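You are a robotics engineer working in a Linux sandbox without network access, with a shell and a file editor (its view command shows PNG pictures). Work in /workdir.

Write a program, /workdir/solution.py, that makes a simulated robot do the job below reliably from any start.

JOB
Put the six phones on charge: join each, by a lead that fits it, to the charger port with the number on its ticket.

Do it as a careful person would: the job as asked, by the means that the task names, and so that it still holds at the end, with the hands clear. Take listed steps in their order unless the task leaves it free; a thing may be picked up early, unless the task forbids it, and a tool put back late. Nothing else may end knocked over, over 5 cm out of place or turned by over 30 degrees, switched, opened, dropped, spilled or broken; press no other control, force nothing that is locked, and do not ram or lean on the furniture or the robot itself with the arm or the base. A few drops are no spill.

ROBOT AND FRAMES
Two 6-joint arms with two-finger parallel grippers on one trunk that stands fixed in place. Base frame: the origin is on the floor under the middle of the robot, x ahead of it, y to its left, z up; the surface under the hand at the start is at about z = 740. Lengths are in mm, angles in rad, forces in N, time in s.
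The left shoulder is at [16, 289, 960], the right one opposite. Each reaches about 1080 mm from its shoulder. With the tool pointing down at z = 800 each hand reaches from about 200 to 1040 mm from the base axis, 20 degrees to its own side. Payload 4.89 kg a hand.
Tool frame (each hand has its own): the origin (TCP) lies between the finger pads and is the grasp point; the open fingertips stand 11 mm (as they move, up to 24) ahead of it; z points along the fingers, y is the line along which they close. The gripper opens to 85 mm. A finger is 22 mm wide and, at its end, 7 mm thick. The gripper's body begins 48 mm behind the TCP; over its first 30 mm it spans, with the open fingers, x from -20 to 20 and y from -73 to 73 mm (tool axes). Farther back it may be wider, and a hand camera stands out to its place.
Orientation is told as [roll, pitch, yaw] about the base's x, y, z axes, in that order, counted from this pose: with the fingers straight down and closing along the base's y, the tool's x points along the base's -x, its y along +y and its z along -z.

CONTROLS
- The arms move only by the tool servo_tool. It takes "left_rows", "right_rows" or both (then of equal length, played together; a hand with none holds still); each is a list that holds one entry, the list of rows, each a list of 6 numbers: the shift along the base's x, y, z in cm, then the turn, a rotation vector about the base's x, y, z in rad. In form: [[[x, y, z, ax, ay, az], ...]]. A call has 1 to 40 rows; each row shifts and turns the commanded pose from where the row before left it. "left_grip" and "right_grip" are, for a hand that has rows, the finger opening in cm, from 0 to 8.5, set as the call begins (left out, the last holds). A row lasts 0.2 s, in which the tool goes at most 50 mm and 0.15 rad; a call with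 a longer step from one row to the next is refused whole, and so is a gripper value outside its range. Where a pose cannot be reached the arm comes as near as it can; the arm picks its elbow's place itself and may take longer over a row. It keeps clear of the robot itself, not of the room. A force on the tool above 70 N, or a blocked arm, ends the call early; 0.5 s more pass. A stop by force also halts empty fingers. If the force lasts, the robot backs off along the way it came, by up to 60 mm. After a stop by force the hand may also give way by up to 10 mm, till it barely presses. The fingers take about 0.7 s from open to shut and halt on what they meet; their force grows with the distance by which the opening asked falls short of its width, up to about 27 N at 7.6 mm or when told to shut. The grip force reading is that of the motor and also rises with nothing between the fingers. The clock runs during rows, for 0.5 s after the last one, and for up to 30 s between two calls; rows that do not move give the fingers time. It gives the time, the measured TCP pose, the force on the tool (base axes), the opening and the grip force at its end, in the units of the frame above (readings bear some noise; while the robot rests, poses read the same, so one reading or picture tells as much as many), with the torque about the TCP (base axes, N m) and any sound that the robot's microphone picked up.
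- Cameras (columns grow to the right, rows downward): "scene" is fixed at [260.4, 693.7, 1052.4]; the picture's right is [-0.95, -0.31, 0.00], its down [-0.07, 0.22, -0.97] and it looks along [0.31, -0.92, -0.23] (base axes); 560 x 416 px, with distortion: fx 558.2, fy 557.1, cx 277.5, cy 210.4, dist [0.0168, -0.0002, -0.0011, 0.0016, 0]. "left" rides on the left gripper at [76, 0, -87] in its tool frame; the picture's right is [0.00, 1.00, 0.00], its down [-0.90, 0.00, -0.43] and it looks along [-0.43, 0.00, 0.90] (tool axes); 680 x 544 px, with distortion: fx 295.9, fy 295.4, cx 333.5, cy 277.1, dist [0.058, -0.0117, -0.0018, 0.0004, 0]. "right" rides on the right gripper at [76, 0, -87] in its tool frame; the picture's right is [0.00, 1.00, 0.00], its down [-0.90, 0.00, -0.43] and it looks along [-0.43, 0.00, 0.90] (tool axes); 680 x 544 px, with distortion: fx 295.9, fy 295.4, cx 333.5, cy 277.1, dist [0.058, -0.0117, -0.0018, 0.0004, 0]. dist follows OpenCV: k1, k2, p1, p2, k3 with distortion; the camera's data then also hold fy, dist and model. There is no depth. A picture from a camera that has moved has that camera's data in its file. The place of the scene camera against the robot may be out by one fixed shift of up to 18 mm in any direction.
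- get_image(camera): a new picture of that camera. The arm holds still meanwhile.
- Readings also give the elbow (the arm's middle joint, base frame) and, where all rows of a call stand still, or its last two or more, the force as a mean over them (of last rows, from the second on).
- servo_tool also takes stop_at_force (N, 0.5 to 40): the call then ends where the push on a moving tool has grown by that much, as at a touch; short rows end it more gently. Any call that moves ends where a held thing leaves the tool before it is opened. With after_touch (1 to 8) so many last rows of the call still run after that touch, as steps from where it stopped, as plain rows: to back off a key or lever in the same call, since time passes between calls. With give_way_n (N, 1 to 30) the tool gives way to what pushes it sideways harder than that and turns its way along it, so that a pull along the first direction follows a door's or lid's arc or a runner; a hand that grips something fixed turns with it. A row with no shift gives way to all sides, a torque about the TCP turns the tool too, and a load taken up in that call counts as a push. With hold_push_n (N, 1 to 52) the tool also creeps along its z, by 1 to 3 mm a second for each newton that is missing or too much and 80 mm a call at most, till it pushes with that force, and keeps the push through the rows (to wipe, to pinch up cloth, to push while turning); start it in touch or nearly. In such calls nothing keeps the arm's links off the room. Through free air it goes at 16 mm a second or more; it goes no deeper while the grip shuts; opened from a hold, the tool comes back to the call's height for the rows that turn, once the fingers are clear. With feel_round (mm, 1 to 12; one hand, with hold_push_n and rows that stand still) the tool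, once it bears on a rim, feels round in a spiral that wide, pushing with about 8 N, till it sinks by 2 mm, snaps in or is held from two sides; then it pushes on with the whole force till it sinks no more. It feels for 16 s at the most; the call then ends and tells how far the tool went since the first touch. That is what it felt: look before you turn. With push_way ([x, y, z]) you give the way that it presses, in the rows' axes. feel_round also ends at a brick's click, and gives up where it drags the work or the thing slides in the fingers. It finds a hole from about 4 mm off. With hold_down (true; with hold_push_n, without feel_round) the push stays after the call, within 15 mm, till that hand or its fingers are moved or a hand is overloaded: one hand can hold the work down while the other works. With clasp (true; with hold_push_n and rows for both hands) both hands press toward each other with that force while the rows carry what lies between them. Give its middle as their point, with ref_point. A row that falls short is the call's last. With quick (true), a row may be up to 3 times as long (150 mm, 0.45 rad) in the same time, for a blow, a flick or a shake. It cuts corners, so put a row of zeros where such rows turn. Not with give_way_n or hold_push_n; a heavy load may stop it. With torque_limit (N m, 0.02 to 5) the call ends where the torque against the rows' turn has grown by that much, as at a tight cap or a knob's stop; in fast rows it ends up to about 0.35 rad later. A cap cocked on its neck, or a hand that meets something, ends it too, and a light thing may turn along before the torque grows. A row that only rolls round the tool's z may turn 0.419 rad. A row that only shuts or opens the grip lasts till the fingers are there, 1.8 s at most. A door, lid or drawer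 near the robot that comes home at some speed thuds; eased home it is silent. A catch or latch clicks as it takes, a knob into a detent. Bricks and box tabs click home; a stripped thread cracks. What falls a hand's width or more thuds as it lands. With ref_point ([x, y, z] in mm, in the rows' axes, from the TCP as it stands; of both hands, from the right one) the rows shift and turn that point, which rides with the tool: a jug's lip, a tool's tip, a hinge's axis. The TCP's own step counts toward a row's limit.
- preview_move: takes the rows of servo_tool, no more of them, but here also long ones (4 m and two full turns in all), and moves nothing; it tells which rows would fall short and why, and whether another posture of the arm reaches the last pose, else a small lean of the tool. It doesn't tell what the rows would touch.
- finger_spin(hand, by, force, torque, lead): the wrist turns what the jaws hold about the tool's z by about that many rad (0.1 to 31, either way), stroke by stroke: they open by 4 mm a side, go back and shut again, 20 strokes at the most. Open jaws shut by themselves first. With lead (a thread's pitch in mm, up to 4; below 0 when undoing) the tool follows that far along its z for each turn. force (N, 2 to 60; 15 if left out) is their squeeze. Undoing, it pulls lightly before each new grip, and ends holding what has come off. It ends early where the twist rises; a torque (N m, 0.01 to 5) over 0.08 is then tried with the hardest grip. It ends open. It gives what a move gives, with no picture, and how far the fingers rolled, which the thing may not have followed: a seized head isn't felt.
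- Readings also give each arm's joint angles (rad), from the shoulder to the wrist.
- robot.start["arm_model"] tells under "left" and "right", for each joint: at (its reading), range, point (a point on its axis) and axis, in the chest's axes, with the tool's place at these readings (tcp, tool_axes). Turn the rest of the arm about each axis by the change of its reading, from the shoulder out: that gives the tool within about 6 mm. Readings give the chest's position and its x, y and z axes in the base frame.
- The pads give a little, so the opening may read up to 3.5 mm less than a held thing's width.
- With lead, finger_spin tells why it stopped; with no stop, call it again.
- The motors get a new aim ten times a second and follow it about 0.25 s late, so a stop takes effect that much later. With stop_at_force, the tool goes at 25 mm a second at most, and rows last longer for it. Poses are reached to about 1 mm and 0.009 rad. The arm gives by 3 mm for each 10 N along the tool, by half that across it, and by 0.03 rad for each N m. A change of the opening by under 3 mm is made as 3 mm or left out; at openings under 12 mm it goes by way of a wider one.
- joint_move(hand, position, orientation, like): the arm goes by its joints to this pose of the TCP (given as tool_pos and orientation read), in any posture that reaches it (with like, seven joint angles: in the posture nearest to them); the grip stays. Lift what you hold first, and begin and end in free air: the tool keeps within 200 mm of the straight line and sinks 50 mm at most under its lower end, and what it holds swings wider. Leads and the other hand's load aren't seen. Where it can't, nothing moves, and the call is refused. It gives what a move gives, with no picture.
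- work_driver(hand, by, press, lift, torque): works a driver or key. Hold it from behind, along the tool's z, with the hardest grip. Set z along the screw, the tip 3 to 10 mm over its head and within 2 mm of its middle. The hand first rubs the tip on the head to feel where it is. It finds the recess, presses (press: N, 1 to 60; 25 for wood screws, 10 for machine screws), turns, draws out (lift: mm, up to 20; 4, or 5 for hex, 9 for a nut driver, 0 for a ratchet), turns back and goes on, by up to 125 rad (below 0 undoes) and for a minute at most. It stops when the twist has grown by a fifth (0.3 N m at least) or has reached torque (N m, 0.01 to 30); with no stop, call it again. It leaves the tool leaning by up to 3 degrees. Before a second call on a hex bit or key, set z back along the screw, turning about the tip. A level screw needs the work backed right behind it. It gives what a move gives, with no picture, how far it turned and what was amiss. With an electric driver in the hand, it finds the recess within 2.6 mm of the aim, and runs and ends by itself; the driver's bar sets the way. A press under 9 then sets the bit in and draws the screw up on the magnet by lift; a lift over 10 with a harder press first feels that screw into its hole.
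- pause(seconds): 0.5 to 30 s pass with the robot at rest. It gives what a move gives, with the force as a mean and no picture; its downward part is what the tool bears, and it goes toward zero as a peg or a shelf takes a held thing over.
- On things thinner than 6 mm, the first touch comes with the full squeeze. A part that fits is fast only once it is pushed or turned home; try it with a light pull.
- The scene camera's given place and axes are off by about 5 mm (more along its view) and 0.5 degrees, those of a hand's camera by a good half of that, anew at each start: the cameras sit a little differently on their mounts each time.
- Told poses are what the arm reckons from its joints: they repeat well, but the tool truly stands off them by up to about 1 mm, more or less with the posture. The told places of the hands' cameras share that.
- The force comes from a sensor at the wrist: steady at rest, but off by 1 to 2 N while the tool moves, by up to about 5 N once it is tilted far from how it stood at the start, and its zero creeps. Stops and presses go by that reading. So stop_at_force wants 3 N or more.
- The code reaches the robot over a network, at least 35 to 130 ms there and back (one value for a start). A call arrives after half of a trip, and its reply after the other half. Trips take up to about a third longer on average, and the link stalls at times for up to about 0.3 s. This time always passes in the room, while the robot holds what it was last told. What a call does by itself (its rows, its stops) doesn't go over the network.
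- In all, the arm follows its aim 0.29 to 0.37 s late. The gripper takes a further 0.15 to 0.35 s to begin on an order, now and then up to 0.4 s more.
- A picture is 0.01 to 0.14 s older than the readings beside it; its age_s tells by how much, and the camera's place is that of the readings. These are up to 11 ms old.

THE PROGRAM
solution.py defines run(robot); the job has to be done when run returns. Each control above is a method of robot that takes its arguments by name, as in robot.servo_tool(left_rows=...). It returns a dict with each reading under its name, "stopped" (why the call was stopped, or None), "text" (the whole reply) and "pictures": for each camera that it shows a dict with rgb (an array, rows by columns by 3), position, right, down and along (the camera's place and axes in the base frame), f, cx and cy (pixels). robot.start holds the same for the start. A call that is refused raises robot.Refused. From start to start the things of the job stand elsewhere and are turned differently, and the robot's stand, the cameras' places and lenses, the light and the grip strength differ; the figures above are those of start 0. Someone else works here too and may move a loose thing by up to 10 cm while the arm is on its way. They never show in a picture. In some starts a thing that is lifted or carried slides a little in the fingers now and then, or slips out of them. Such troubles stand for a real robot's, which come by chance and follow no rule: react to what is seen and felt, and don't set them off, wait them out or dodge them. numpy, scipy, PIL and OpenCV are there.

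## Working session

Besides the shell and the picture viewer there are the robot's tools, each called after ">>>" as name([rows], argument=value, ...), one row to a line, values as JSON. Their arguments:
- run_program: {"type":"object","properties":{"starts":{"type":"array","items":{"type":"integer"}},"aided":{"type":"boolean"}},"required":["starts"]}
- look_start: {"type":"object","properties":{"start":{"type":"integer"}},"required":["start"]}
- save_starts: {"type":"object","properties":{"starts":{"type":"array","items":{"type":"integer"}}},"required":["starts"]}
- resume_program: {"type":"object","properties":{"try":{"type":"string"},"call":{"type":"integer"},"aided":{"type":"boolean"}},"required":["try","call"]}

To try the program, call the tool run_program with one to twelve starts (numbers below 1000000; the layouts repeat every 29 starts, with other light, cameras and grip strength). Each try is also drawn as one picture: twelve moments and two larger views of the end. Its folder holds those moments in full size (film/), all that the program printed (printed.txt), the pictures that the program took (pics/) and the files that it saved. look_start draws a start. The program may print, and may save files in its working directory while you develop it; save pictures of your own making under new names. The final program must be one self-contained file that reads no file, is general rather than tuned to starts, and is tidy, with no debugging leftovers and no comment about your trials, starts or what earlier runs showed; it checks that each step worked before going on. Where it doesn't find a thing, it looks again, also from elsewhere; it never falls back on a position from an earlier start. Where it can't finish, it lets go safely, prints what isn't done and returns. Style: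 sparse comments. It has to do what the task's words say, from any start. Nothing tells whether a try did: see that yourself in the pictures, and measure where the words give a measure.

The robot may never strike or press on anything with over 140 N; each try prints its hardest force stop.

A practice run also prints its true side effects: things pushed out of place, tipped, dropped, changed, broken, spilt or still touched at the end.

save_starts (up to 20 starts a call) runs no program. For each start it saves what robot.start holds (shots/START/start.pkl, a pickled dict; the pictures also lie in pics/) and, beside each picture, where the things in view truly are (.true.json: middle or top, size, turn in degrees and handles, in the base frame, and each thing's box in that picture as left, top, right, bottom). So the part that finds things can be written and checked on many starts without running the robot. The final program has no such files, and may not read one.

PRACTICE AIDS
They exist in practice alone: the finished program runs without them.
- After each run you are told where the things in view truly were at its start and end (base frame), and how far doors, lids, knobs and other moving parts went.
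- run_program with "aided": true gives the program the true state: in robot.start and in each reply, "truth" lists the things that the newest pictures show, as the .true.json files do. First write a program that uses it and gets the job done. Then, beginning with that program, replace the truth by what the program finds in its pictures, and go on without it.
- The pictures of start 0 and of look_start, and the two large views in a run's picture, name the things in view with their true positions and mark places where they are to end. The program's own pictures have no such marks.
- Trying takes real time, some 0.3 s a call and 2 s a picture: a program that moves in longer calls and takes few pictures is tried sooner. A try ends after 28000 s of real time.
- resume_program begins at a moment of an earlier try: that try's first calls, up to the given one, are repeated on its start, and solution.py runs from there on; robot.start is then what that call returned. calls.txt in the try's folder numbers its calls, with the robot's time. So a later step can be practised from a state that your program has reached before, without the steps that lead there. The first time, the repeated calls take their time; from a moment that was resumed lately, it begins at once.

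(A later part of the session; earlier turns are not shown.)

```bash
cd /workdir; sed -n 900,1340p solution.py
```

```text
        for other in self.leads + self.finished:
            overlaid = (chart.at(getattr(chart, other.plugs[0].colour), line) > 0.5) & (gaps(line, [other]) < 3.5)
            if other is not lead and overlaid.any():
                lead.above.append(other)
                lead.overlaid[np.clip(np.flatnonzero(overlaid) - len(small), 0, len(lead.path) - 1)] = True

    def follow(self, plug, goals):
        own = self.charts[self.side_of(plug.middle)]
        other = next(chart for chart in self.charts.values() if chart is not own)
        return trace(own, merged(own, other, plug.colour), plug, goals)

    def lead_from(self, plug):
        """The lead of a plug whose mate is hidden, which is guessed to lie where the cable ends."""
        path, kinds = self.follow(plug, [])[1][-1], KINDS[plug.colour]
        order = 1 if plug.kind == kinds[0] else -1
        mate = Plug(kinds[::order][1], plug.colour, [*path[-3], np.arctan2(*(path[-1] - path[-7])[::-1])], 0)
        return Lead([plug, mate][::order], path[:-8][::order], 0)

    def pair_up(self, colour):
        """Which plugs share a cable, by tracing and by what the last survey found."""
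        ends = [[plug for plug in self.plugs if (plug.colour, plug.kind) == (colour, kind)] for kind in KINDS[colour]]
        count = sum(not link.done and KINDS[colour][0] in link.phone.kinds for link in self.links)
        traces = [self.follow(small, ends[1]) for small in ends[0]]
        costs = np.minimum([own for own, _ in traces], 40).reshape(len(ends[0]), len(ends[1]))
        costs += 200 * np.outer(*([bool(plug.socket) for plug in plugs] for plugs in ends))
        for lead in self.leads:
            stayed = ([np.exp(-(np.linalg.norm(plug.middle - old.middle) / 50) ** 2) * (old.colour == colour)
                       for plug in plugs] for old, plugs in zip(lead.plugs, ends))
            costs -= 0.7 * min(lead.margin, 15) * np.outer(*stayed)
        costs = np.pad(costs, (0, count), constant_values=48)
        costs[len(ends[0]):, len(ends[1]):] = 1000
        costs += np.add.outer(*([25 * max(0, 0.7 - plug.score) - 50 * bool(plug.socket) for plug in plugs] + [0] * count
                                for plugs in ends))
        total, pairs = best_pairs(costs, count)
        leads = []
        for row, column in pairs:
            plugs = ends[0][row:row + 1] + ends[1][column:column + 1]
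            barred = costs.copy()
            barred[row, column] += 40
            if len(plugs) == 2:
                leads.append(Lead(plugs, traces[row][1][column], best_pairs(barred, count)[0] - total))
            elif plugs:
                leads.append(self.lead_from(*plugs))
        return leads

    # The order of the work

    def allot(self):
        """Give each unfinished link a lead: the one it has begun with, else the nearest that fits."""
        def distance(link, lead):
            filled = [socket if socket.colour else None for socket in link.sockets]
            if filled != [plug.socket for plug in lead.plugs] or lead.plugs[0].kind not in link.phone.kinds:
                return 1e8
            return (lead.path[:, 1].mean() - link.phone.y) ** 2

        links = [link for link in self.links if not link.done]
        costs = np.reshape([distance(link, lead) for link in links for lead in self.leads],
                           (len(links), len(self.leads)))
        for row, column in zip(*optimize.linear_sum_assignment(costs)):
            self.leads[column].link = links[row] if costs[row, column] < 1e8 else None
        return [lead for lead in self.leads if lead.link]

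    def ground(self, link):
        """The outline of the table that the link's cable encloses."""
        cable = drape(*(Plug("wide", None, [self.face - BODY / 2, socket.y, 0]) for socket in link.sockets))
        return np.float32([[self.face + 60, link.phone.y], *cable[::3, :2], [self.face + 60, link.port.y]])

    def lane(self, socket):
        """The line over which a cable hangs from this socket."""
        return np.float32([[self.face + 60, socket.y], [self.face - 130, socket.y]])

    def plan(self):
        """The leads in the order that lays the fewest cables over loose plugs."""
        leads = self.allot()
        costs = np.zeros((len(leads), len(leads)))
        for row, lead in zip(costs, leads):
            link, ground = lead.link, self.ground(lead.link)
            row += [sum(threat(other.plugs[end], ground) for end in other.loose_ends) for other in leads]
            row += abs(link.phone.y - link.port.y) / 3000 + 2 * max(0, link.phone.tries + link.port.tries - 5)
            row += bool(link.begun) * (-3 if lead.margin > 6 else 1)
        order = min(permutations(range(len(leads))), key=lambda order: sum(costs[p] for p in combinations(order, 2)))
        grounds = [self.ground(link) for link in self.links if link.done]
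        for index in order:
            leads[index].keep_off, grounds = grounds, grounds + [self.ground(leads[index].link)]
        return [leads[index] for index in order]

    def first_end(self, lead):
        def trouble(end):
            plug, other, socket = lead.plugs[end], lead.plugs[1 - end], lead.link.sockets[end]
            span = np.hypot(self.face - BODY - RELIEF - other.tail[0], socket.y - other.tail[1])
            rival = any(link.sockets[1 - end].colour == plug.colour and not link.done for link in self.links)
            return (0.5 * threat(other, self.lane(socket)) + max(0, span - 190) / 50 + 0.3 * socket.tries
                    + 2 * (rival and lead.margin < 8) + abs(plug.middle[1] - socket.y) / 1000 + (not plug.score)
                    + min(lead.crossing(end, socket.place) / 40, 1))

        return min(lead.loose_ends, key=trouble)

    def in_the_way(self, queue, first):
        """A lead and an end to shift before this end of the first lead is plugged in, if there is any."""
        link = queue[0].link
        for lead in queue:
            if queue[0] in lead.above and not lead.link.begun:
                continue  # it is drawn out once the lead on top of it is plugged in
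            outline = self.lane(link.sockets[first]) if lead is queue[0] else self.ground(link)
            for end in lead.loose_ends:
                plug, socket = lead.plugs[end], lead.link.sockets[end]
                if socket.shifts > 2:
                    continue
                if not self.holds(plug, socket):
                    return lead, end
                if plug.clearance(outline) < FINGER_ROOM and socket is not link.sockets[first]:
                    grip = Grip(plug.middle, plug.heading, plug.shape.width, 0)
                    spot = self.free_spot(self.side_of(plug.middle), grip, lead, end)[1]
                    if spot and spot.clearance(outline) > 0.6 * FINGER_ROOM:
                        return lead, end
        return None

    # Handling a plug

    def limit(self, y):
        return min([self.face] + [socket.place[0] for socket in self.sockets if abs(socket.y - y) < 65]) - 2

    def fits(self, grip, hand):
        x, y = grip.centre[:2]
        overhung = x > self.face - 110 and any(abs(own.y - y) < grip.opening / 2 for own in self.sockets if own.colour)
        return not overhung and grip.front() < self.limit(y) and grip.pose_for(hand) is not None

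    def holds(self, plug, socket):
        """The hands and grips with which the plug could go straight into the socket, if nothing lay beside it."""
        if not plug.score or abs(plug.heading) > 1.6 or not -0.6 < plug.tilt < 0.3:
            return []
        hands = sorted(socket.places, key=lambda hand: -hand.sign * (plug.middle[1] - self.middle))
        pitch = PITCH + max(0, -0.15 - plug.tilt)
        grips = [Grip(plug.point(along), plug.heading, plug.shape.width, pitch) for along in (0, -3, -6)]
        return [(hand, grip) for hand in hands for grip in grips
                if self.fits(grip, hand) and hand.room(*grip.pose()) > 0]

    def close_look(self, lead, end):
        """Find the plug's pose in space, from both sides and along the fingers' way. Gives the hand and last chart."""
        plug = lead.plugs[end]
        hand = next((hand for hand, _ in self.holds(plug, lead.link.sockets[end])), self.side_of(plug.middle))
        axes, (x, y, _) = attitude(np.clip(plug.heading, -1.2, 1.2), PITCH), plug.middle
        lenses = [plug.middle - 165 * axes[:, 2] + aside * axes[:, 1] for aside in (95, -95, 0)]
        charts = [Chart([self.visit(hand, lens, axes)], x - 90, x + 90, y - 90, y + 90, 0.5) for lens in lenses]
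        lead.plugs[end] = self.locate(plug, charts[::-1])
        return hand, charts[-1]

    def locate(self, plug, charts):
        """The plug as these charts show it; its score is 0 if it is rolled over, hidden or gone."""
        guesses = self.loose_plugs(charts[0], np.linalg.norm(charts[0].grid - plug.middle, axis=2) < 15)
        guesses = [guess for guess in guesses if (guess.kind, guess.colour) == (plug.kind, plug.colour)]
        guesses = sorted(guesses, key=lambda guess: -guess.score)[:2]
        guesses.append(fit_plug(charts[:1], plug.kind, plug.colour, plug.pose))
        found = max((fit_plug(charts, plug.kind, plug.colour, guess.pose, flat=False) for guess in guesses),
                    key=lambda fit: fit.score + 0.1 * np.cos(fit.heading - plug.heading))
        return found.settled() if found.score > 0.3 else Plug(plug.kind, plug.colour, lump(charts, plug), 0)

    def free_space(self, lead, end, reach):
        """A chart, the distance from other things on it, and that from where cables are still to come."""
        plug, chart = lead.plugs[end], self.charts[self.side_of(lead.plugs[end].middle)]
        free = ((blur(chart.cover, 1.0) < 0.5) & chart.seen).astype(np.uint8)

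        def cells(points):
            return [np.rint(points[:, :2] - chart.corner).astype(np.int32)[:, ::-1]]

        for points, width in ((lead.path_from(end)[:reach + 20], 7), (plug.point([-22, 24]), 9),
                              (plug.point([-6, 15]), plug.shape.width + 6)):
            cv2.polylines(free, cells(points), False, 1, width)
        for socket in self.sockets:
            if socket.colour:
                cv2.polylines(free, cells(self.lane(socket) + [55, 0]), False, 0, 6)
        spare = free.copy()
        for outline in lead.keep_off + [self.lane(lead.link.sockets[1 - end])]:
            cv2.fillPoly(spare, cells(outline), 0)
            cv2.polylines(spare, cells(outline), False, 0, 20)
        return chart, cv2.distanceTransform(free, cv2.DIST_L2, 3), cv2.distanceTransform(spare, cv2.DIST_L2, 3)

    def free_spot(self, hand, grip, lead, end):
        """The grip at the best place to draw it to, and where that leaves the plug."""
        plug, other, socket = lead.plugs[end], lead.plugs[1 - end], lead.link.sockets[end]
        held = np.r_[grip.centre[:2], AXIS]
        reach = np.linalg.norm(lead.path_from(end) - held[:2], axis=1).argmin()
        chart, free, spare = self.free_space(lead, end, reach)
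        anchor = other.socket.place - [BODY + RELIEF, 0, 0] if other.socket else other.tail
        tether = max(0.8 * (CABLE - STRIDE * reach), np.linalg.norm(held - anchor))
        turn = np.clip(grip.heading - plug.heading, -1.7, 1.7) - grip.heading
        turn *= np.clip(1.2 - np.linalg.norm(plug.middle - held) / 100, 0, 1)
        offset = attitude(turn) @ attitude() @ (plug.middle - held)
        start, stages = np.r_[plug.point([0, -25]), [held]], np.linspace(0.3, 1, 8)[:, None, None]
        options = []
        for shift in lattice(np.arange(-144, 61, 8), np.arange(-128, 129, 8), [0]):
            distance, stretch = np.linalg.norm(shift), np.linalg.norm(held + shift - anchor) - tether
            if distance < 12 * min(socket.shifts, 4) or (other.socket and stretch > 0):
                continue
            spot = Plug(plug.kind, plug.colour, [*(held + shift + offset)[:2], plug.heading + turn])
            way = start + stages * (np.r_[spot.point([0, -25]), [held + shift]] - start)
            brushed = (chart.at(free, way) < [8, 5, grip.opening / 2 + 7]).any(1).mean()
            between = np.linspace(spot.tail, other.tail, 20)
            span = 0 if other.socket else np.linalg.norm(spot.tail - other.tail)
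            astride = span * (chart.at(spare, between) == 0).mean()
            merit = (min(chart.at(spare, spot.point(np.linspace(-20, 12, 5))).min(), 25) - 0.1 * distance - 12 * brushed
                     - 0.3 * max(0, shift @ ahead(plug.heading)) - 0.5 * max(0, spot.middle[0] - self.face + 50)
                     - 0.1 * max(0, stretch) - 0.12 * astride - 0.6 * lead.crossing(end, spot.middle)
                     - 0.02 * min(socket.tries, 7) * abs(spot.middle[1] - socket.y)
                     - 0.6 * lead.winding(end, reach, spot.tail))
            options.append((merit, shift, spot))
        for _, shift, spot in sorted(options, key=lambda option: -option[0]):
            moved = grip._replace(centre=held + shift, heading=grip.heading + turn)
            after = Grip(spot.middle, spot.heading, plug.shape.width, PITCH).pose()
            if self.fits(moved, hand) and max(arm.room(*after) for arm in socket.places) > 10:
                return moved, spot
        return None, None

    def centre_on_cable(self, hand, grip, colour):
        """This grip set right by a look from straight above, if the cable lies free there."""
        x, y = grip.centre[:2]
        chart = Chart([self.visit(hand, [x, y, TABLE + 170], grip.pose()[1])], x - 40, x + 40, y - 40, y + 40, 0.5)
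        across = ahead(grip.heading + np.pi / 2)
        grips = [grip._replace(centre=[x, y, AXIS] + aside * across, heading=grip.heading + turn)
                 for aside, turn in lattice(np.arange(-7, 7.1, 0.5), [0, -0.1, 0.1, -0.2, 0.2])]

        def merit(option):
            line = option.centre + np.outer(np.linspace(-11, 11, 9), ahead(option.heading))
            return chart.at(blur(getattr(chart, colour), 2), line).mean() - option.clutter(chart).max()

        grip = max((option for option in grips if self.fits(option, hand)), key=merit, default=None)
        return grip if grip and merit(grip) > 0.15 else None

    def handles(self, lead, end, chart):
        """A hand and its freest grip on the plug's body, its neck, the near and the far cable; the best first."""
        plug, nearer = lead.plugs[end], self.side_of(lead.plugs[end].middle)
        path = np.r_[plug.point(np.arange(-10, -23, -4))[:, :2], lead.path_from(end)[1:]]
        cable = cable_grips(path)[:22]
        body = [Grip(plug.point(along), plug.heading, plug.shape.width, 0) for along in (0, 7, -7, 14)]
        if chart.at(blur(getattr(chart, plug.colour), 4), plug.point([-6, 0, 6])).mean() < 0.4:
            body = []
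        neck = [Grip(plug.point(-27), plug.heading, 5, 0)]
        plugged = self.finished + [other for other in self.leads if len(other.loose_ends) < 2]
        handles = []
        for rank, grips in enumerate((body, neck, cable[:4], cable[4:])):
            options = []
            for index, grip in enumerate(grip.untwisted() for grip in grips):
                least, most = np.sort(grip.clutter(chart if rank < 3 else self.charts[nearer]))
                snags = np.min(gaps(grip.fingertips(), plugged)) < 13
                drawback = 6 * rank + 0.5 * index + (15 * most if rank else 5 * most + 20 * least + 15 * snags)
                if (most if rank else max(grip.clutter(chart, "bulk"))) < 0.7:
                    options += [(drawback - (arm is nearer), arm, grip) for arm in self.hands if self.fits(grip, arm)]
            handles += sorted(options, key=lambda option: option[0])[:1]
        return [handle[1:] for handle in sorted(handles, key=lambda handle: handle[0])]

    def pinch(self, hand, grip):
        position, axes = grip.pose_for(hand)
        self.travel(hand, (position + 80 * UP, axes))
        take(hand, grip, 2.5 if grip.width == 5 else 5)
        glide(hand, (hand.aim + 6 * UP, axes))

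    def put_down(self, hand, grip, socket):
        """Lay the held thing there; a plug that is held on edge is tipped over."""
        if 6 < hand.opening < grip.width - 2.5:
            leaning = [grip._replace(lean=side * 0.7 * (-1) ** socket.shifts) for side in (1, -1)]
            grip = next((option for option in leaning if self.fits(option, hand)), grip)
        lay(hand, grip)

    def shift(self, lead, end, chart):
        """Draw a plug to a better place; repeated shifts go by other holds."""
        plug, socket = lead.plugs[end], lead.link.sockets[end]
        handles = self.handles(lead, end, chart)
        first = (socket.shifts - 1) // 2 % max(len(handles), 1)
        for hand, grip in handles[first:] + handles[:first]:
            moved, spot = self.free_spot(hand, grip, lead, end)
            if moved and grip.width == 5:
                grip = self.centre_on_cable(hand, grip, plug.colour)
            if moved and grip:
                self.pinch(hand, grip)
                self.put_down(hand, moved, socket)
                lead.plugs[end] = spot
                return
        raise Unable("no free hold on the lead")

    def clear_away(self, lead, end):
        lead.link.sockets[end].shifts += 1
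        self.shift(lead, end, self.close_look(lead, end)[1])

    def way_out(self, lead):
        """A hand, a grip on the bend and a shift that draw the lead from under the finished cables, or None."""
        above = [other for other in lead.above if other in self.finished]
        if not above or lead.link.begun or lead.link.draws > 3:
            return None
        rear = min(other.path[:, 0].min() for other in above)
        length = 25 + max(max(plug.tip[0] - rear, STRIDE * lead.pin(end) + RELIEF + BODY)
                          for end, plug in enumerate(lead.plugs) if lead.pin(end) is not None)
        loose, options = [other for other in self.leads if other is not lead], []
        for grip in (grip.untwisted() for grip in cable_grips(lead.path)):
            hand = self.side_of(grip.centre)
            if grip.clutter(self.charts[hand]).max() > 0.5 or not self.fits(grip, hand):
                continue
            for slant in (0, -0.3, 0.3, -0.6, 0.6):
                shift = min(length, grip.centre[0] - self.face + WORK_DEPTH) * np.array([-1, slant])
                way = np.linspace(grip.centre, grip.centre + shift, 40)
                if gaps(way, self.finished).min() > 20 and self.fits(grip._replace(centre=way[-1]), hand):
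                    merit = min(np.min(gaps(way, loose)), 20) - 0.5 * grip.centre[0] - 25 * abs(slant)
                    options += [(merit, hand, grip, shift)] * int(-shift[0] > 20)
        return max(options, key=lambda option: option[0])[1:] if options else None

    def draw_out(self, lead, hand, grip, shift):
        lead.link.draws += 1
        centred = self.centre_on_cable(hand, grip, lead.plugs[0].colour)
        if not centred:
            raise Unable("no free hold on the lead")
        self.pinch(hand, centred)
        lay(hand, grip._replace(centre=grip.centre + shift))
        lead.plugs = [Plug(plug.kind, plug.colour, plug.pose + [*shift, 0, 0, 0]) for plug in lead.plugs]

    def lift(self, hand, plug):
        """Draw the held plug back along the table till it is clear of the phones, and raise it."""
        back = max(0, (plug.tip[0] - self.limit(plug.tip[1]) + 8) / max(np.cos(plug.heading), 0.5))
        drawn, axes = hand.aim + 2 * UP - back * ahead(plug.heading), hand.aim_axes
        glide(hand, (drawn, axes), (drawn - (CARRY - plug.middle[2]) * axes[:, 2], axes), step=12)

    def plug_in(self, lead, end):
        """One go at plugging in this end of the lead, or at making it ready for that."""
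        socket = lead.link.sockets[end]
        socket.tries += 1
        hand, chart = self.close_look(lead, end)
        plug = lead.plugs[end]
        grips = [grip for arm, grip in self.holds(plug, socket) if arm is hand and max(grip.clutter(chart)) < 0.5]
        if not grips or socket.misses > 1:
            socket.shifts, socket.misses = socket.shifts + 1, 0
            return self.shift(lead, end, chart)
        socket.misses += 1
        table = take(hand, grips[0])
        tip = (plug.tip + (table - TABLE) * UP - hand.position) @ hand.axes * [1, 0, 1]
        self.lift(hand, plug)
        if abs(hand.opening - plug.shape.width) < 1.8:
            place, axes = socket.places[hand].copy(), attitude(0, grips[0].pitch + plug.tilt)
            place[2] = (place[2] + table + SOCKET_HEIGHT) / 2
            above = np.array([place[0] - 20, place[1], CARRY]) - axes @ tip
            glide(hand, (np.minimum(above, [hand.aim[0], np.inf, np.inf]), axes), (above, axes), step=15)
            slack = max(self.face - place[0], 0)
            if insert(hand, tip, axes, place, plug.shape.nose + slack):
                socket.colour, socket.hand, socket.places[hand] = plug.colour, hand, place + [slack, 0, 0]
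                lead.plugs[end] = self.seated(socket)
                return let_go(hand)
            glide(hand, (hand.aim - [12, 0, 0], hand.aim_axes), (above, axes), step=6)
        resting = self.free_spot(hand, grips[0], lead, end)[0] or grips[0]
        position, axes = resting.pose_for(hand)
        glide(hand, (position + (CARRY - AXIS) * UP, axes), step=15)
        self.put_down(hand, resting, socket)
        self.measure(hand, [socket])
        raise Unable("the plug did not go in")

    def press(self, socket):
        """Feel for the plug in this socket and push it home. True if it was not home before."""
        hand, width, loose = socket.hand, SHAPES[socket.kinds[0]].width, False
        position, axes = Grip(socket.places[hand] - [BODY / 2 + 4, 0, 0], 0, width, PITCH).pose()
        position[2] += socket.places[hand][2] - AXIS
        self.travel(hand, (position - 90 * axes[:, 2], axes), width + 9)
        if not move({hand: [(position, axes)]}, step=5, stop_at_force=4)["stopped"]:
            glide(hand, (hand.aim, axes), grip=0, rest=5)
            if hand.opening < width / 2:
                socket.colour, loose = None, True
            elif abs(hand.opening - width) < 1.8:
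                loose = push(hand, hand.aim + [22, 0, 0], 25)
                glide(hand, (np.r_[hand.aim[0], position[1:]], axes))
        let_go(hand)
        return loose

    def check_seats(self):
        """For each pop, look for the empty hole, or else feel for the plug that has come partly out."""
        pops, self.robot.pops = self.robot.pops, 0
        for hand in self.hands if pops else ():
            for socket in self.measure(hand, [own for own in self.sockets if own.colour and own.hand is hand]):
                socket.colour, pops = None, pops - 1
        for socket in self.sockets:
            if socket.colour and pops > 0:
                pops -= self.press(socket)

    def step(self, idle):
        self.check_seats()
        if all(link.done for link in self.links):
            return
        self.survey(min(idle, 1) * 35 * ahead(2.4 * idle))
        queue = self.plan()
        found = sum(all(plug.score for plug in lead.plugs) for lead in queue)
        if queue and (found == sum(not link.done for link in self.links) or idle > 1):
            for lead in queue:
                way = self.way_out(lead)
                if way:
                    return self.draw_out(lead, *way)
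            end = self.first_end(queue[0])
            obstacle = self.in_the_way(queue, end)
            if obstacle:
                self.clear_away(*obstacle)
            else:
                self.plug_in(queue[0], end)

    def connect_all(self):
        idle = best = 0
        while idle < 30 and (self.robot.pops or not all(link.done for link in self.links)):
            try:
                self.step(idle)
            except Unable:
                self.release()
            count = sum(bool(socket.colour) for socket in self.sockets)
            idle, best = (0, count) if count > best else (idle + 1, best)

    def release(self):
        for hand in self.hands:
            if hand.position[2] < TABLE + 110:
                let_go(hand)

    def work(self):
        self.find_fixture()
        self.read_tickets()
        self.find_sockets()
        self.connect_all()
        for socket in self.sockets:
            if socket.colour:
                self.press(socket)
        self.connect_all()

    def park(self):
        move({hand: [hand.park] for hand in self.hands})


def run(robot):
    job = Job(robot)
    for stage in (job.work, job.release, job.park):
        try:
            stage()
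        except Unable as reason:
            print("Stopped:", reason)
    for number in sorted(set(range(1, 7)) - {link.number for link in job.links if link.done}):
        print(f"Phone {number} is not on charge.")
```

>>> run_program(starts=[2055,2043,2039,2040,2049,2030,2032,2033,2034,2036,2037,2041], aided=false)

```text
start 2055: the program ran to its end; ended at 1140 s after 625 calls; force stops 0; side effects: none; picture: runs/037_start2055/film.png
truly, at the start (base frame, mm): white charging lead middle [748.0, 171.0, 742.0]; wide plug middle [850.0, 186.0, 744.0], turned -67.0 degrees; small flat plug middle [829.0, 233.0, 744.0], turned -67.0 degrees; black charging lead middle [708.0, 66.0, 743.0]; wide plug middle [809.0, 47.0, 745.0], turned -87.0 degrees; round pin plug middle [808.0, 97.0, 744.0], turned -85.0 degrees; white charging lead middle [750.0, 12.0, 743.0]; wide plug middle [827.0, -56.0, 744.0], turned -116.0 degrees; small flat plug middle [849.0, -9.0, 744.0], turned -117.0 degrees; white charging lead middle [706.0, -170.0, 742.0]; wide plug middle [798.0, -126.0, 744.0], turned -80.0 degrees; small flat plug middle [807.0, -178.0, 744.0], turned -80.0 degrees; black charging lead middle [736.0, -263.0, 742.0]; wide plug middle [834.0, -232.0, 744.0], turned -87.0 degrees; round pin plug middle [839.0, -284.0, 744.0], turned -87.0 degrees; white charging lead middle [627.0, -414.0, 742.0]
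truly, at the end (base frame, mm): white charging lead middle [795.0, 111.0, 762.0]; wide plug middle [865.0, -24.0, 771.0], turned -92.0 degrees; small flat plug middle [864.0, 245.0, 772.0], turned -90.0 degrees; black charging lead middle [787.0, 41.0, 761.0]; wide plug middle [865.0, -84.0, 772.0], turned -92.0 degrees; round pin plug middle [868.0, 160.0, 772.0], turned -90.0 degrees; white charging lead middle [768.0, 36.0, 754.0]; wide plug middle [865.0, 5.0, 771.0], turned -90.0 degrees; small flat plug middle [864.0, 78.0, 772.0], turned -90.0 degrees; white charging lead middle [773.0, -137.0, 754.0]; wide plug middle [865.0, -54.0, 771.0], turned -90.0 degrees; small flat plug middle [864.0, -217.0, 772.0], turned -90.0 degrees; black charging lead middle [771.0, -223.0, 755.0]; wide plug middle [865.0, -145.0, 772.0], turned -88.0 degrees; round pin plug middle [868.0, -299.0, 772.0], turned -90.0 degrees; white charging lead middle [796.0, -251.0, 765.0]

start 2043: the program ran to its end; ended at 889 s after 512 calls; force stops 0; side effects: none; picture: runs/037_start2043/film.png
truly, at the start (base frame, mm): white charging lead middle [646.0, 264.0, 742.0]; wide plug middle [726.0, 199.0, 744.0], turned -115.0 degrees; small flat plug middle [746.0, 247.0, 744.0], turned -115.0 degrees; black charging lead middle [649.0, 102.0, 742.0]; wide plug middle [749.0, 77.0, 744.0], turned -90.0 degrees; round pin plug middle [751.0, 129.0, 744.0], turned -90.0 degrees; white charging lead middle [594.0, -63.0, 743.0]; wide plug middle [697.0, -58.0, 744.0], turned -72.0 degrees; small flat plug middle [681.0, -9.0, 744.0], turned -72.0 degrees; white charging lead middle [563.0, -131.0, 743.0]; wide plug middle [663.0, -110.0, 745.0], turned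 -93.0 degrees; small flat plug middle [660.0, -162.0, 744.0], turned -93.0 degrees; black charging lead middle [601.0, -318.0, 742.0]; wide plug middle [681.0, -254.0, 744.0], turned -66.0 degrees; round pin plug middle [705.0, -301.0, 744.0], turned -66.0 degrees; white charging lead middle [560.0, -415.0, 742.0]
truly, at the end (base frame, mm): white charging lead middle [694.0, 61.0, 766.0]; wide plug middle [765.0, -74.0, 772.0], turned -92.0 degrees; small flat plug middle [764.0, 195.0, 772.0], turned -90.0 degrees; black charging lead middle [686.0, -13.0, 762.0]; wide plug middle [765.0, -134.0, 772.0], turned -92.0 degrees; round pin plug middle [768.0, 109.0, 772.0], turned -90.0 degrees; white charging lead middle [667.0, -7.0, 755.0]; wide plug middle [765.0, -45.0, 772.0], turned -90.0 degrees; small flat plug middle [764.0, 28.0, 772.0], turned -90.0 degrees; white charging lead middle [673.0, -184.0, 755.0]; wide plug middle [765.0, -105.0, 771.0], turned -90.0 degrees; small flat plug middle [764.0, -268.0, 772.0], turned -90.0 degrees; black charging lead middle [672.0, -273.0, 755.0]; wide plug middle [765.0, -195.0, 772.0], turned -89.0 degrees; round pin plug middle [768.0, -350.0, 772.0], turned -90.0 degrees; white charging lead middle [696.0, -300.0, 765.0]

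start 2039: the program ran to its end; ended at 874 s after 488 calls; force stops 0; side effects: none; picture: runs/037_start2039/film.png
truly, at the start (base frame, mm): white charging lead middle [431.0, 287.0, 742.0]; wide plug middle [501.0, 212.0, 744.0], turned -122.0 degrees; small flat plug middle [528.0, 256.0, 744.0], turned -122.0 degrees; black charging lead middle [547.0, 164.0, 742.0]; wide plug middle [633.0, 133.0, 744.0], turned -113.0 degrees; round pin plug middle [656.0, 179.0, 744.0], turned -113.0 degrees; white charging lead middle [486.0, -48.0, 742.0]; wide plug middle [589.0, -45.0, 744.0], turned -74.0 degrees; small flat plug middle [574.0, 4.0, 744.0], turned -74.0 degrees; white charging lead middle [475.0, -158.0, 743.0]; wide plug middle [574.0, -115.0, 744.0], turned -79.0 degrees; small flat plug middle [566.0, -152.0, 745.0], turned -69.0 degrees; black charging lead middle [471.0, -187.0, 743.0]; wide plug middle [573.0, -221.0, 744.0], turned -120.0 degrees; round pin plug middle [539.0, -260.0, 744.0], turned -121.0 degrees; white charging lead middle [485.0, -394.0, 742.0]
truly, at the end (base frame, mm): white charging lead middle [595.0, 112.0, 766.0]; wide plug middle [665.0, -25.0, 771.0], turned -90.0 degrees; small flat plug middle [664.0, 245.0, 772.0], turned -90.0 degrees; black charging lead middle [587.0, 34.0, 761.0]; wide plug middle [665.0, -85.0, 771.0], turned -90.0 degrees; round pin plug middle [668.0, 160.0, 772.0], turned -90.0 degrees; white charging lead middle [567.0, 43.0, 755.0]; wide plug middle [665.0, 5.0, 772.0], turned -90.0 degrees; small flat plug middle [664.0, 78.0, 772.0], turned -90.0 degrees; white charging lead middle [573.0, -131.0, 755.0]; wide plug middle [665.0, -55.0, 771.0],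 turned -90.0 degrees; small flat plug middle [664.0, -218.0, 772.0], turned -90.0 degrees; black charging lead middle [572.0, -223.0, 754.0]; wide plug middle [665.0, -145.0, 772.0], turned -89.0 degrees; round pin plug middle [668.0, -300.0, 772.0], turned -90.0 degrees; white charging lead middle [596.0, -250.0, 764.0]

start 2040: the program ran to its end; ended at 812 s after 442 calls; force stops 0; side effects: none; picture: runs/037_start2040/film.png
truly, at the start (base frame, mm): white charging lead middle [475.0, 251.0, 742.0]; wide plug middle [571.0, 214.0, 744.0], turned -97.0 degrees; small flat plug middle [576.0, 266.0, 744.0], turned -97.0 degrees; black charging lead middle [540.0, 64.0, 742.0]; wide plug middle [643.0, 63.0, 744.0], turned -76.0 degrees; round pin plug middle [633.0, 114.0, 744.0], turned -76.0 degrees; white charging lead middle [540.0, -43.0, 747.0]; wide plug middle [643.0, -37.0, 745.0], turned -70.0 degrees; small flat plug middle [625.0, 11.0, 744.0], turned -70.0 degrees; white charging lead middle [470.0, -56.0, 742.0]; wide plug middle [571.0, -70.0, 744.0], turned -113.0 degrees; small flat plug middle [550.0, -118.0, 744.0], turned -112.0 degrees; black charging lead middle [556.0, -152.0, 742.0]; wide plug middle [646.0, -99.0, 744.0], turned -111.0 degrees; round pin plug middle [630.0, -149.0, 744.0], turned -111.0 degrees; white charging lead middle [445.0, -373.0, 742.0]
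truly, at the end (base frame, mm): white charging lead middle [594.0, 111.0, 767.0]; wide plug middle [665.0, -24.0, 772.0], turned -92.0 degrees; small flat plug middle [664.0, 245.0, 772.0], turned -90.0 degrees; black charging lead middle [586.0, 42.0, 764.0]; wide plug middle [665.0, -84.0, 772.0], turned -92.0 degrees; round pin plug middle [668.0, 160.0, 772.0], turned -90.0 degrees; white charging lead middle [567.0, 44.0, 757.0]; wide plug middle [665.0, 5.0, 772.0], turned -90.0 degrees; small flat plug middle [664.0, 78.0, 772.0], turned -90.0 degrees; white charging lead middle [573.0, -135.0, 754.0]; wide plug middle [665.0, -55.0, 771.0], turned -90.0 degrees; small flat plug middle [664.0, -218.0, 772.0], turned -90.0 degrees; black charging lead middle [580.0, -244.0, 756.0]; wide plug middle [665.0, -145.0, 772.0], turned -89.0 degrees; round pin plug middle [668.0, -300.0, 772.0], turned -90.0 degrees; white charging lead middle [597.0, -251.0, 763.0]

start 2049: the program ran to its end; ended at 1071 s after 631 calls; force stops 0; side effects: none; picture: runs/037_start2049/film.png
truly, at the start (base frame, mm): white charging lead middle [551.0, 233.0, 742.0]; wide plug middle [637.0, 177.0, 744.0], turned -108.0 degrees; small flat plug middle [653.0, 227.0, 744.0], turned -108.0 degrees; black charging lead middle [632.0, 105.0, 742.0]; wide plug middle [732.0, 79.0, 744.0], turned -90.0 degrees; round pin plug middle [735.0, 131.0, 744.0], turned -90.0 degrees; white charging lead middle [639.0, -17.0, 742.0]; wide plug middle [742.0, -11.0, 744.0], turned -73.0 degrees; small flat plug middle [725.0, 38.0, 744.0], turned -73.0 degrees; white charging lead middle [638.0, -90.0, 744.0]; wide plug middle [737.0, -65.0, 745.0], turned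 -92.0 degrees; small flat plug middle [736.0, -117.0, 744.0], turned -92.0 degrees; black charging lead middle [595.0, -294.0, 742.0]; wide plug middle [691.0, -260.0, 744.0], turned -85.0 degrees; round pin plug middle [698.0, -312.0, 744.0], turned -85.0 degrees; white charging lead middle [648.0, -478.0, 742.0]
truly, at the end (base frame, mm): white charging lead middle [694.0, 112.0, 766.0]; wide plug middle [765.0, -24.0, 772.0], turned -93.0 degrees; small flat plug middle [764.0, 245.0, 772.0], turned -90.0 degrees; black charging lead middle [687.0, 40.0, 762.0]; wide plug middle [765.0, -84.0, 771.0], turned -92.0 degrees; round pin plug middle [768.0, 160.0, 772.0], turned -90.0 degrees; white charging lead middle [667.0, 37.0, 755.0]; wide plug middle [765.0, 5.0, 772.0], turned -90.0 degrees; small flat plug middle [764.0, 78.0, 772.0], turned -90.0 degrees; white charging lead middle [673.0, -136.0, 755.0]; wide plug middle [765.0, -55.0, 771.0], turned -90.0 degrees; small flat plug middle [764.0, -217.0, 772.0], turned -90.0 degrees; black charging lead middle [671.0, -223.0, 755.0]; wide plug middle [765.0, -145.0, 772.0], turned -89.0 degrees; round pin plug middle [768.0, -300.0, 772.0], turned -90.0 degrees; white charging lead middle [696.0, -250.0, 765.0]

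start 2030: the program ran to its end; ended at 809 s after 469 calls; force stops 0; side effects: none; picture: runs/037_start2030/film.png
truly, at the start (base frame, mm): white charging lead middle [518.0, 188.0, 742.0]; wide plug middle [620.0, 176.0, 744.0], turned -82.0 degrees; small flat plug middle [612.0, 228.0, 744.0], turned -82.0 degrees; black charging lead middle [567.0, 97.0, 742.0]; wide plug middle [666.0, 68.0, 744.0], turned -92.0 degrees; round pin plug middle [670.0, 120.0, 744.0], turned -92.0 degrees; white charging lead middle [506.0, -86.0, 742.0]; wide plug middle [605.0, -63.0, 744.0], turned -62.0 degrees; small flat plug middle [582.0, -14.0, 744.0], turned -61.0 degrees; white charging lead middle [481.0, -106.0, 744.0]; wide plug middle [590.0, -120.0, 745.0], turned -107.0 degrees; small flat plug middle [556.0, -162.0, 744.0], turned -106.0 degrees; black charging lead middle [530.0, -173.0, 744.0]; wide plug middle [628.0, -191.0, 744.0], turned -112.0 degrees; round pin plug middle [611.0, -240.0, 744.0], turned -112.0 degrees; white charging lead middle [541.0, -376.0, 742.0]
truly, at the end (base frame, mm): white charging lead middle [594.0, 62.0, 765.0]; wide plug middle [665.0, -74.0, 772.0], turned -93.0 degrees; small flat plug middle [664.0, 195.0, 772.0], turned -90.0 degrees; black charging lead middle [586.0, -13.0, 762.0]; wide plug middle [665.0, -135.0, 771.0], turned -91.0 degrees; round pin plug middle [668.0, 110.0, 772.0], turned -90.0 degrees; white charging lead middle [567.0, -6.0, 755.0]; wide plug middle [665.0, -45.0, 771.0], turned -90.0 degrees; small flat plug middle [664.0, 28.0, 772.0], turned -90.0 degrees; white charging lead middle [572.0, -186.0, 755.0]; wide plug middle [665.0, -105.0, 772.0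], turned -90.0 degrees; small flat plug middle [664.0, -268.0, 772.0], turned -90.0 degrees; black charging lead middle [573.0, -269.0, 754.0]; wide plug middle [665.0, -195.0, 771.0], turned -90.0 degrees; round pin plug middle [668.0, -350.0, 772.0], turned -90.0 degrees; white charging lead middle [596.0, -300.0, 764.0]

start 2032: the program ran to its end; ended at 919 s after 531 calls; force stops 0; side effects: none; picture: runs/037_start2032/film.png
truly, at the start (base frame, mm): white charging lead middle [542.0, 241.0, 742.0]; wide plug middle [610.0, 164.0, 744.0], turned -124.0 degrees; small flat plug middle [638.0, 208.0, 744.0], turned -124.0 degrees; black charging lead middle [668.0, 53.0, 742.0]; wide plug middle [771.0, 42.0, 744.0], turned -82.0 degrees; round pin plug middle [765.0, 94.0, 744.0], turned -82.0 degrees; white charging lead middle [603.0, -109.0, 742.0]; wide plug middle [706.0, -104.0, 744.0], turned -72.0 degrees; small flat plug middle [689.0, -54.0, 744.0], turned -72.0 degrees; white charging lead middle [572.0, -193.0, 742.0]; wide plug middle [671.0, -164.0, 744.0], turned -89.0 degrees; small flat plug middle [670.0, -216.0, 744.0], turned -89.0 degrees; black charging lead middle [647.0, -245.0, 742.0]; wide plug middle [750.0, -221.0, 744.0], turned -119.0 degrees; round pin plug middle [727.0, -267.0, 744.0], turned -119.0 degrees; white charging lead middle [620.0, -465.0, 742.0]
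truly, at the end (base frame, mm): white charging lead middle [694.0, 63.0, 766.0]; wide plug middle [765.0, -74.0, 772.0], turned -93.0 degrees; small flat plug middle [764.0, 195.0, 772.0], turned -90.0 degrees; black charging lead middle [686.0, -9.0, 762.0]; wide plug middle [765.0, -134.0, 772.0], turned -92.0 degrees; round pin plug middle [768.0, 110.0, 772.0], turned -90.0 degrees; white charging lead middle [667.0, -10.0, 755.0]; wide plug middle [765.0, -45.0, 772.0], turned -90.0 degrees; small flat plug middle [764.0, 28.0, 772.0], turned -90.0 degrees; white charging lead middle [673.0, -185.0, 754.0]; wide plug middle [765.0, -105.0, 771.0], turned -89.0 degrees; small flat plug middle [764.0, -268.0, 772.0], turned -90.0 degrees; black charging lead middle [679.0, -293.0, 756.0]; wide plug middle [765.0, -196.0, 772.0], turned -88.0 degrees; round pin plug middle [768.0, -350.0, 772.0], turned -90.0 degrees; white charging lead middle [697.0, -300.0, 763.0]

start 2033: the program ran to its end; ended at 1151 s after 683 calls; force stops 0; side effects: none; picture: runs/037_start2033/film.png
truly, at the start (base frame, mm): white charging lead middle [693.0, 150.0, 742.0]; wide plug middle [793.0, 125.0, 744.0], turned -89.0 degrees; small flat plug middle [791.0, 177.0, 744.0], turned -89.0 degrees; black charging lead middle [688.0, 3.0, 742.0]; wide plug middle [780.0, -41.0, 744.0], turned -101.0 degrees; round pin plug middle [793.0, 9.0, 744.0], turned -101.0 degrees; white charging lead middle [619.0, -107.0, 742.0]; wide plug middle [721.0, -96.0, 744.0], turned -70.0 degrees; small flat plug middle [702.0, -48.0, 744.0], turned -70.0 degrees; white charging lead middle [703.0, -168.0, 742.0]; wide plug middle [802.0, -143.0, 744.0],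 turned -91.0 degrees; small flat plug middle [800.0, -195.0, 744.0], turned -91.0 degrees; black charging lead middle [607.0, -315.0, 742.0]; wide plug middle [686.0, -250.0, 744.0], turned -65.0 degrees; round pin plug middle [710.0, -296.0, 744.0], turned -65.0 degrees; white charging lead middle [724.0, -359.0, 742.0]
truly, at the end (base frame, mm): white charging lead middle [745.0, 61.0, 763.0]; wide plug middle [815.0, -74.0, 772.0], turned -92.0 degrees; small flat plug middle [814.0, 195.0, 772.0], turned -90.0 degrees; black charging lead middle [738.0, -9.0, 763.0]; wide plug middle [815.0, -134.0, 772.0], turned -92.0 degrees; round pin plug middle [818.0, 110.0, 772.0], turned -90.0 degrees; white charging lead middle [717.0, -10.0, 755.0]; wide plug middle [815.0, -45.0, 772.0], turned -90.0 degrees; small flat plug middle [814.0, 28.0, 772.0], turned -90.0 degrees; white charging lead middle [722.0, -186.0, 754.0]; wide plug middle [815.0, -105.0, 771.0], turned -88.0 degrees; small flat plug middle [814.0, -267.0, 772.0], turned -90.0 degrees; black charging lead middle [721.0, -274.0, 755.0]; wide plug middle [815.0, -195.0, 772.0], turned -88.0 degrees; round pin plug middle [818.0, -349.0, 772.0], turned -90.0 degrees; white charging lead middle [745.0, -301.0, 764.0]

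start 2034: the program ran to its end; ended at 866 s after 506 calls; force stops 0; side effects: none; picture: runs/037_start2034/film.png
truly, at the start (base frame, mm): white charging lead middle [565.0, 253.0, 742.0]; wide plug middle [660.0, 214.0, 744.0], turned -98.0 degrees; small flat plug middle [666.0, 265.0, 744.0], turned -98.0 degrees; black charging lead middle [540.0, 79.0, 742.0]; wide plug middle [643.0, 74.0, 744.0], turned -78.0 degrees; round pin plug middle [634.0, 126.0, 744.0], turned -78.0 degrees; white charging lead middle [613.0, 26.0, 744.0]; wide plug middle [701.0, -2.0, 744.0], turned -110.0 degrees; small flat plug middle [718.0, 47.0, 744.0], turned -110.0 degrees; white charging lead middle [631.0, -44.0, 742.0]; wide plug middle [732.0, -56.0, 744.0], turned -111.0 degrees; small flat plug middle [712.0, -104.0, 744.0], turned -111.0 degrees; black charging lead middle [553.0, -161.0, 742.0]; wide plug middle [654.0, -143.0, 744.0], turned -94.0 degrees; round pin plug middle [652.0, -195.0, 744.0], turned -94.0 degrees; white charging lead middle [646.0, -415.0, 742.0]
truly, at the end (base frame, mm): white charging lead middle [694.0, 112.0, 765.0]; wide plug middle [765.0, -24.0, 772.0], turned -94.0 degrees; small flat plug middle [764.0, 245.0, 772.0], turned -90.0 degrees; black charging lead middle [686.0, 39.0, 762.0]; wide plug middle [765.0, -85.0, 771.0], turned -91.0 degrees; round pin plug middle [768.0, 160.0, 772.0], turned -90.0 degrees; white charging lead middle [672.0, 17.0, 756.0]; wide plug middle [765.0, 6.0, 771.0], turned -91.0 degrees; small flat plug middle [764.0, 78.0, 772.0], turned -90.0 degrees; white charging lead middle [673.0, -132.0, 755.0]; wide plug middle [765.0, -54.0, 771.0], turned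 -91.0 degrees; small flat plug middle [764.0, -218.0, 772.0], turned -90.0 degrees; black charging lead middle [672.0, -221.0, 754.0]; wide plug middle [765.0, -145.0, 771.0], turned -89.0 degrees; round pin plug middle [768.0, -300.0, 772.0], turned -90.0 degrees; white charging lead middle [696.0, -250.0, 764.0]

start 2036: the program ran to its end; ended at 1056 s after 626 calls; force stops 0; side effects: none; picture: runs/037_start2036/film.png
truly, at the start (base frame, mm): white charging lead middle [725.0, 306.0, 742.0]; wide plug middle [809.0, 245.0, 744.0], turned -111.0 degrees; small flat plug middle [827.0, 294.0, 744.0], turned -111.0 degrees; black charging lead middle [717.0, 61.0, 743.0]; wide plug middle [820.0, 66.0, 744.0], turned -74.0 degrees; round pin plug middle [807.0, 116.0, 744.0], turned -73.0 degrees; white charging lead middle [698.0, -5.0, 743.0]; wide plug middle [799.0, -23.0, 744.0], turned -87.0 degrees; small flat plug middle [794.0, 29.0, 745.0], turned -86.0 degrees; white charging lead middle [693.0, -110.0, 742.0]; wide plug middle [785.0, -64.0, 744.0], turned -78.0 degrees; small flat plug middle [794.0, -115.0, 744.0], turned -78.0 degrees; black charging lead middle [658.0, -299.0, 742.0]; wide plug middle [740.0, -237.0, 744.0], turned -68.0 degrees; round pin plug middle [762.0, -285.0, 744.0], turned -68.0 degrees; white charging lead middle [621.0, -396.0, 742.0]
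truly, at the end (base frame, mm): white charging lead middle [771.0, 104.0, 772.0]; wide plug middle [815.0, -24.0, 772.0], turned -94.0 degrees; small flat plug middle [814.0, 245.0, 772.0], turned -89.0 degrees; black charging lead middle [736.0, 38.0, 763.0]; wide plug middle [815.0, -85.0, 772.0], turned -92.0 degrees; round pin plug middle [818.0, 160.0, 772.0], turned -90.0 degrees; white charging lead middle [717.0, 45.0, 756.0]; wide plug middle [815.0, 5.0, 771.0], turned -90.0 degrees; small flat plug middle [814.0, 78.0, 772.0], turned -90.0 degrees; white charging lead middle [722.0, -136.0, 755.0]; wide plug middle [815.0, -55.0, 771.0], turned -90.0 degrees; small flat plug middle [814.0, -218.0, 772.0], turned -90.0 degrees; black charging lead middle [721.0, -224.0, 755.0]; wide plug middle [815.0, -145.0, 772.0], turned -88.0 degrees; round pin plug middle [818.0, -300.0, 772.0], turned -90.0 degrees; white charging lead middle [746.0, -249.0, 765.0]

start 2037: the program ran to its end; ended at 846 s after 493 calls; force stops 0; side effects: none; picture: runs/037_start2037/film.png
truly, at the start (base frame, mm): white charging lead middle [496.0, 308.0, 742.0]; wide plug middle [581.0, 250.0, 744.0], turned -110.0 degrees; small flat plug middle [597.0, 300.0, 744.0], turned -110.0 degrees; black charging lead middle [571.0, 113.0, 742.0]; wide plug middle [667.0, 149.0, 744.0], turned -55.0 degrees; round pin plug middle [639.0, 193.0, 744.0], turned -55.0 degrees; white charging lead middle [496.0, -23.0, 742.0]; wide plug middle [593.0, -57.0, 744.0], turned -95.0 degrees; small flat plug middle [596.0, -5.0, 744.0], turned -95.0 degrees; white charging lead middle [515.0, -143.0, 742.0]; wide plug middle [611.0, -108.0, 744.0], turned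 -85.0 degrees; small flat plug middle [614.0, -160.0, 744.0], turned -85.0 degrees; black charging lead middle [567.0, -261.0, 742.0]; wide plug middle [667.0, -240.0, 744.0], turned -93.0 degrees; round pin plug middle [667.0, -292.0, 744.0], turned -93.0 degrees; white charging lead middle [551.0, -350.0, 742.0]
truly, at the end (base frame, mm): white charging lead middle [595.0, 111.0, 765.0]; wide plug middle [665.0, -25.0, 771.0], turned -91.0 degrees; small flat plug middle [664.0, 245.0, 772.0], turned -90.0 degrees; black charging lead middle [585.0, 39.0, 761.0]; wide plug middle [664.0, -84.0, 771.0], turned -94.0 degrees; round pin plug middle [668.0, 160.0, 772.0], turned -89.0 degrees; white charging lead middle [567.0, 44.0, 755.0]; wide plug middle [665.0, 5.0, 771.0], turned -90.0 degrees; small flat plug middle [664.0, 78.0, 772.0], turned -90.0 degrees; white charging lead middle [572.0, -136.0, 754.0]; wide plug middle [665.0, -55.0, 771.0], turned -90.0 degrees; small flat plug middle [664.0, -218.0, 772.0], turned -90.0 degrees; black charging lead middle [571.0, -223.0, 755.0]; wide plug middle [665.0, -145.0, 772.0], turned -89.0 degrees; round pin plug middle [668.0, -300.0, 772.0], turned -90.0 degrees; white charging lead middle [596.0, -250.0, 765.0]

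start 2041: the program ran to its end; ended at 990 s after 578 calls; force stops 0; side effects: none; picture: runs/037_start2041/film.png
truly, at the start (base frame, mm): white charging lead middle [612.0, 201.0, 742.0]; wide plug middle [692.0, 136.0, 744.0], turned -114.0 degrees; small flat plug middle [712.0, 184.0, 744.0], turned -114.0 degrees; black charging lead middle [594.0, 62.0, 742.0]; wide plug middle [690.0, 24.0, 744.0], turned -97.0 degrees; round pin plug middle [699.0, 76.0, 744.0], turned -97.0 degrees; white charging lead middle [517.0, -41.0, 742.0]; wide plug middle [610.0, -84.0, 744.0], turned -100.0 degrees; small flat plug middle [618.0, -33.0, 744.0], turned -100.0 degrees; white charging lead middle [574.0, -132.0, 744.0]; wide plug middle [677.0, -101.0, 744.0], turned -87.0 degrees; small flat plug middle [668.0, -156.0, 744.0], turned -86.0 degrees; black charging lead middle [598.0, -204.0, 744.0]; wide plug middle [696.0, -187.0, 745.0], turned -95.0 degrees; round pin plug middle [699.0, -240.0, 744.0], turned -97.0 degrees; white charging lead middle [539.0, -396.0, 742.0]
truly, at the end (base frame, mm): white charging lead middle [644.0, 61.0, 766.0]; wide plug middle [715.0, -74.0, 772.0], turned -93.0 degrees; small flat plug middle [714.0, 195.0, 772.0], turned -90.0 degrees; black charging lead middle [636.0, -11.0, 762.0]; wide plug middle [715.0, -134.0, 771.0], turned -92.0 degrees; round pin plug middle [718.0, 110.0, 772.0], turned -90.0 degrees; white charging lead middle [617.0, -9.0, 755.0]; wide plug middle [715.0, -45.0, 772.0], turned -90.0 degrees; small flat plug middle [714.0, 28.0, 772.0], turned -90.0 degrees; white charging lead middle [623.0, -183.0, 755.0]; wide plug middle [715.0, -105.0, 771.0],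 turned -90.0 degrees; small flat plug middle [714.0, -268.0, 772.0], turned -90.0 degrees; black charging lead middle [622.0, -271.0, 755.0]; wide plug middle [715.0, -195.0, 772.0], turned -89.0 degrees; round pin plug middle [718.0, -349.0, 772.0], turned -90.0 degrees; white charging lead middle [646.0, -300.0, 765.0]
```

```bash
cd /workdir; for d in runs/037_*; do echo "$d: $(cat $d/printed.txt | head -5) pops=$(grep -c pop $d/calls.txt)"; done; ls runs/037_start2036 runs/037_start2036/film; head -5 runs/037_start2036/calls.txt
```

```text
runs/037_start2030:  pops=0
runs/037_start2032:  pops=0
runs/037_start2033:  pops=0
runs/037_start2034:  pops=0
runs/037_start2036:  pops=0
runs/037_start2037:  pops=0
runs/037_start2039:  pops=0
runs/037_start2040:  pops=0
runs/037_start2041:  pops=0
runs/037_start2043:  pops=0
runs/037_start2049:  pops=0
runs/037_start2055:  pops=0
runs/037_start2036:
calls.txt
film
film.png
pics
printed.txt
solution.py

runs/037_start2036/film:
00_0s.png
01_37s.png
02_81s.png
03_122s.png
04_181s.png
05_254s.png
06_359s.png
07_503s.png
08_693s.png
09_812s.png
10_950s.png
11_1056s.png
1 2.6 s servo_tool
2 2.6 s get_image
3 5.0 s servo_tool
4 5.1 s get_image
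5 8.5 s servo_tool
```

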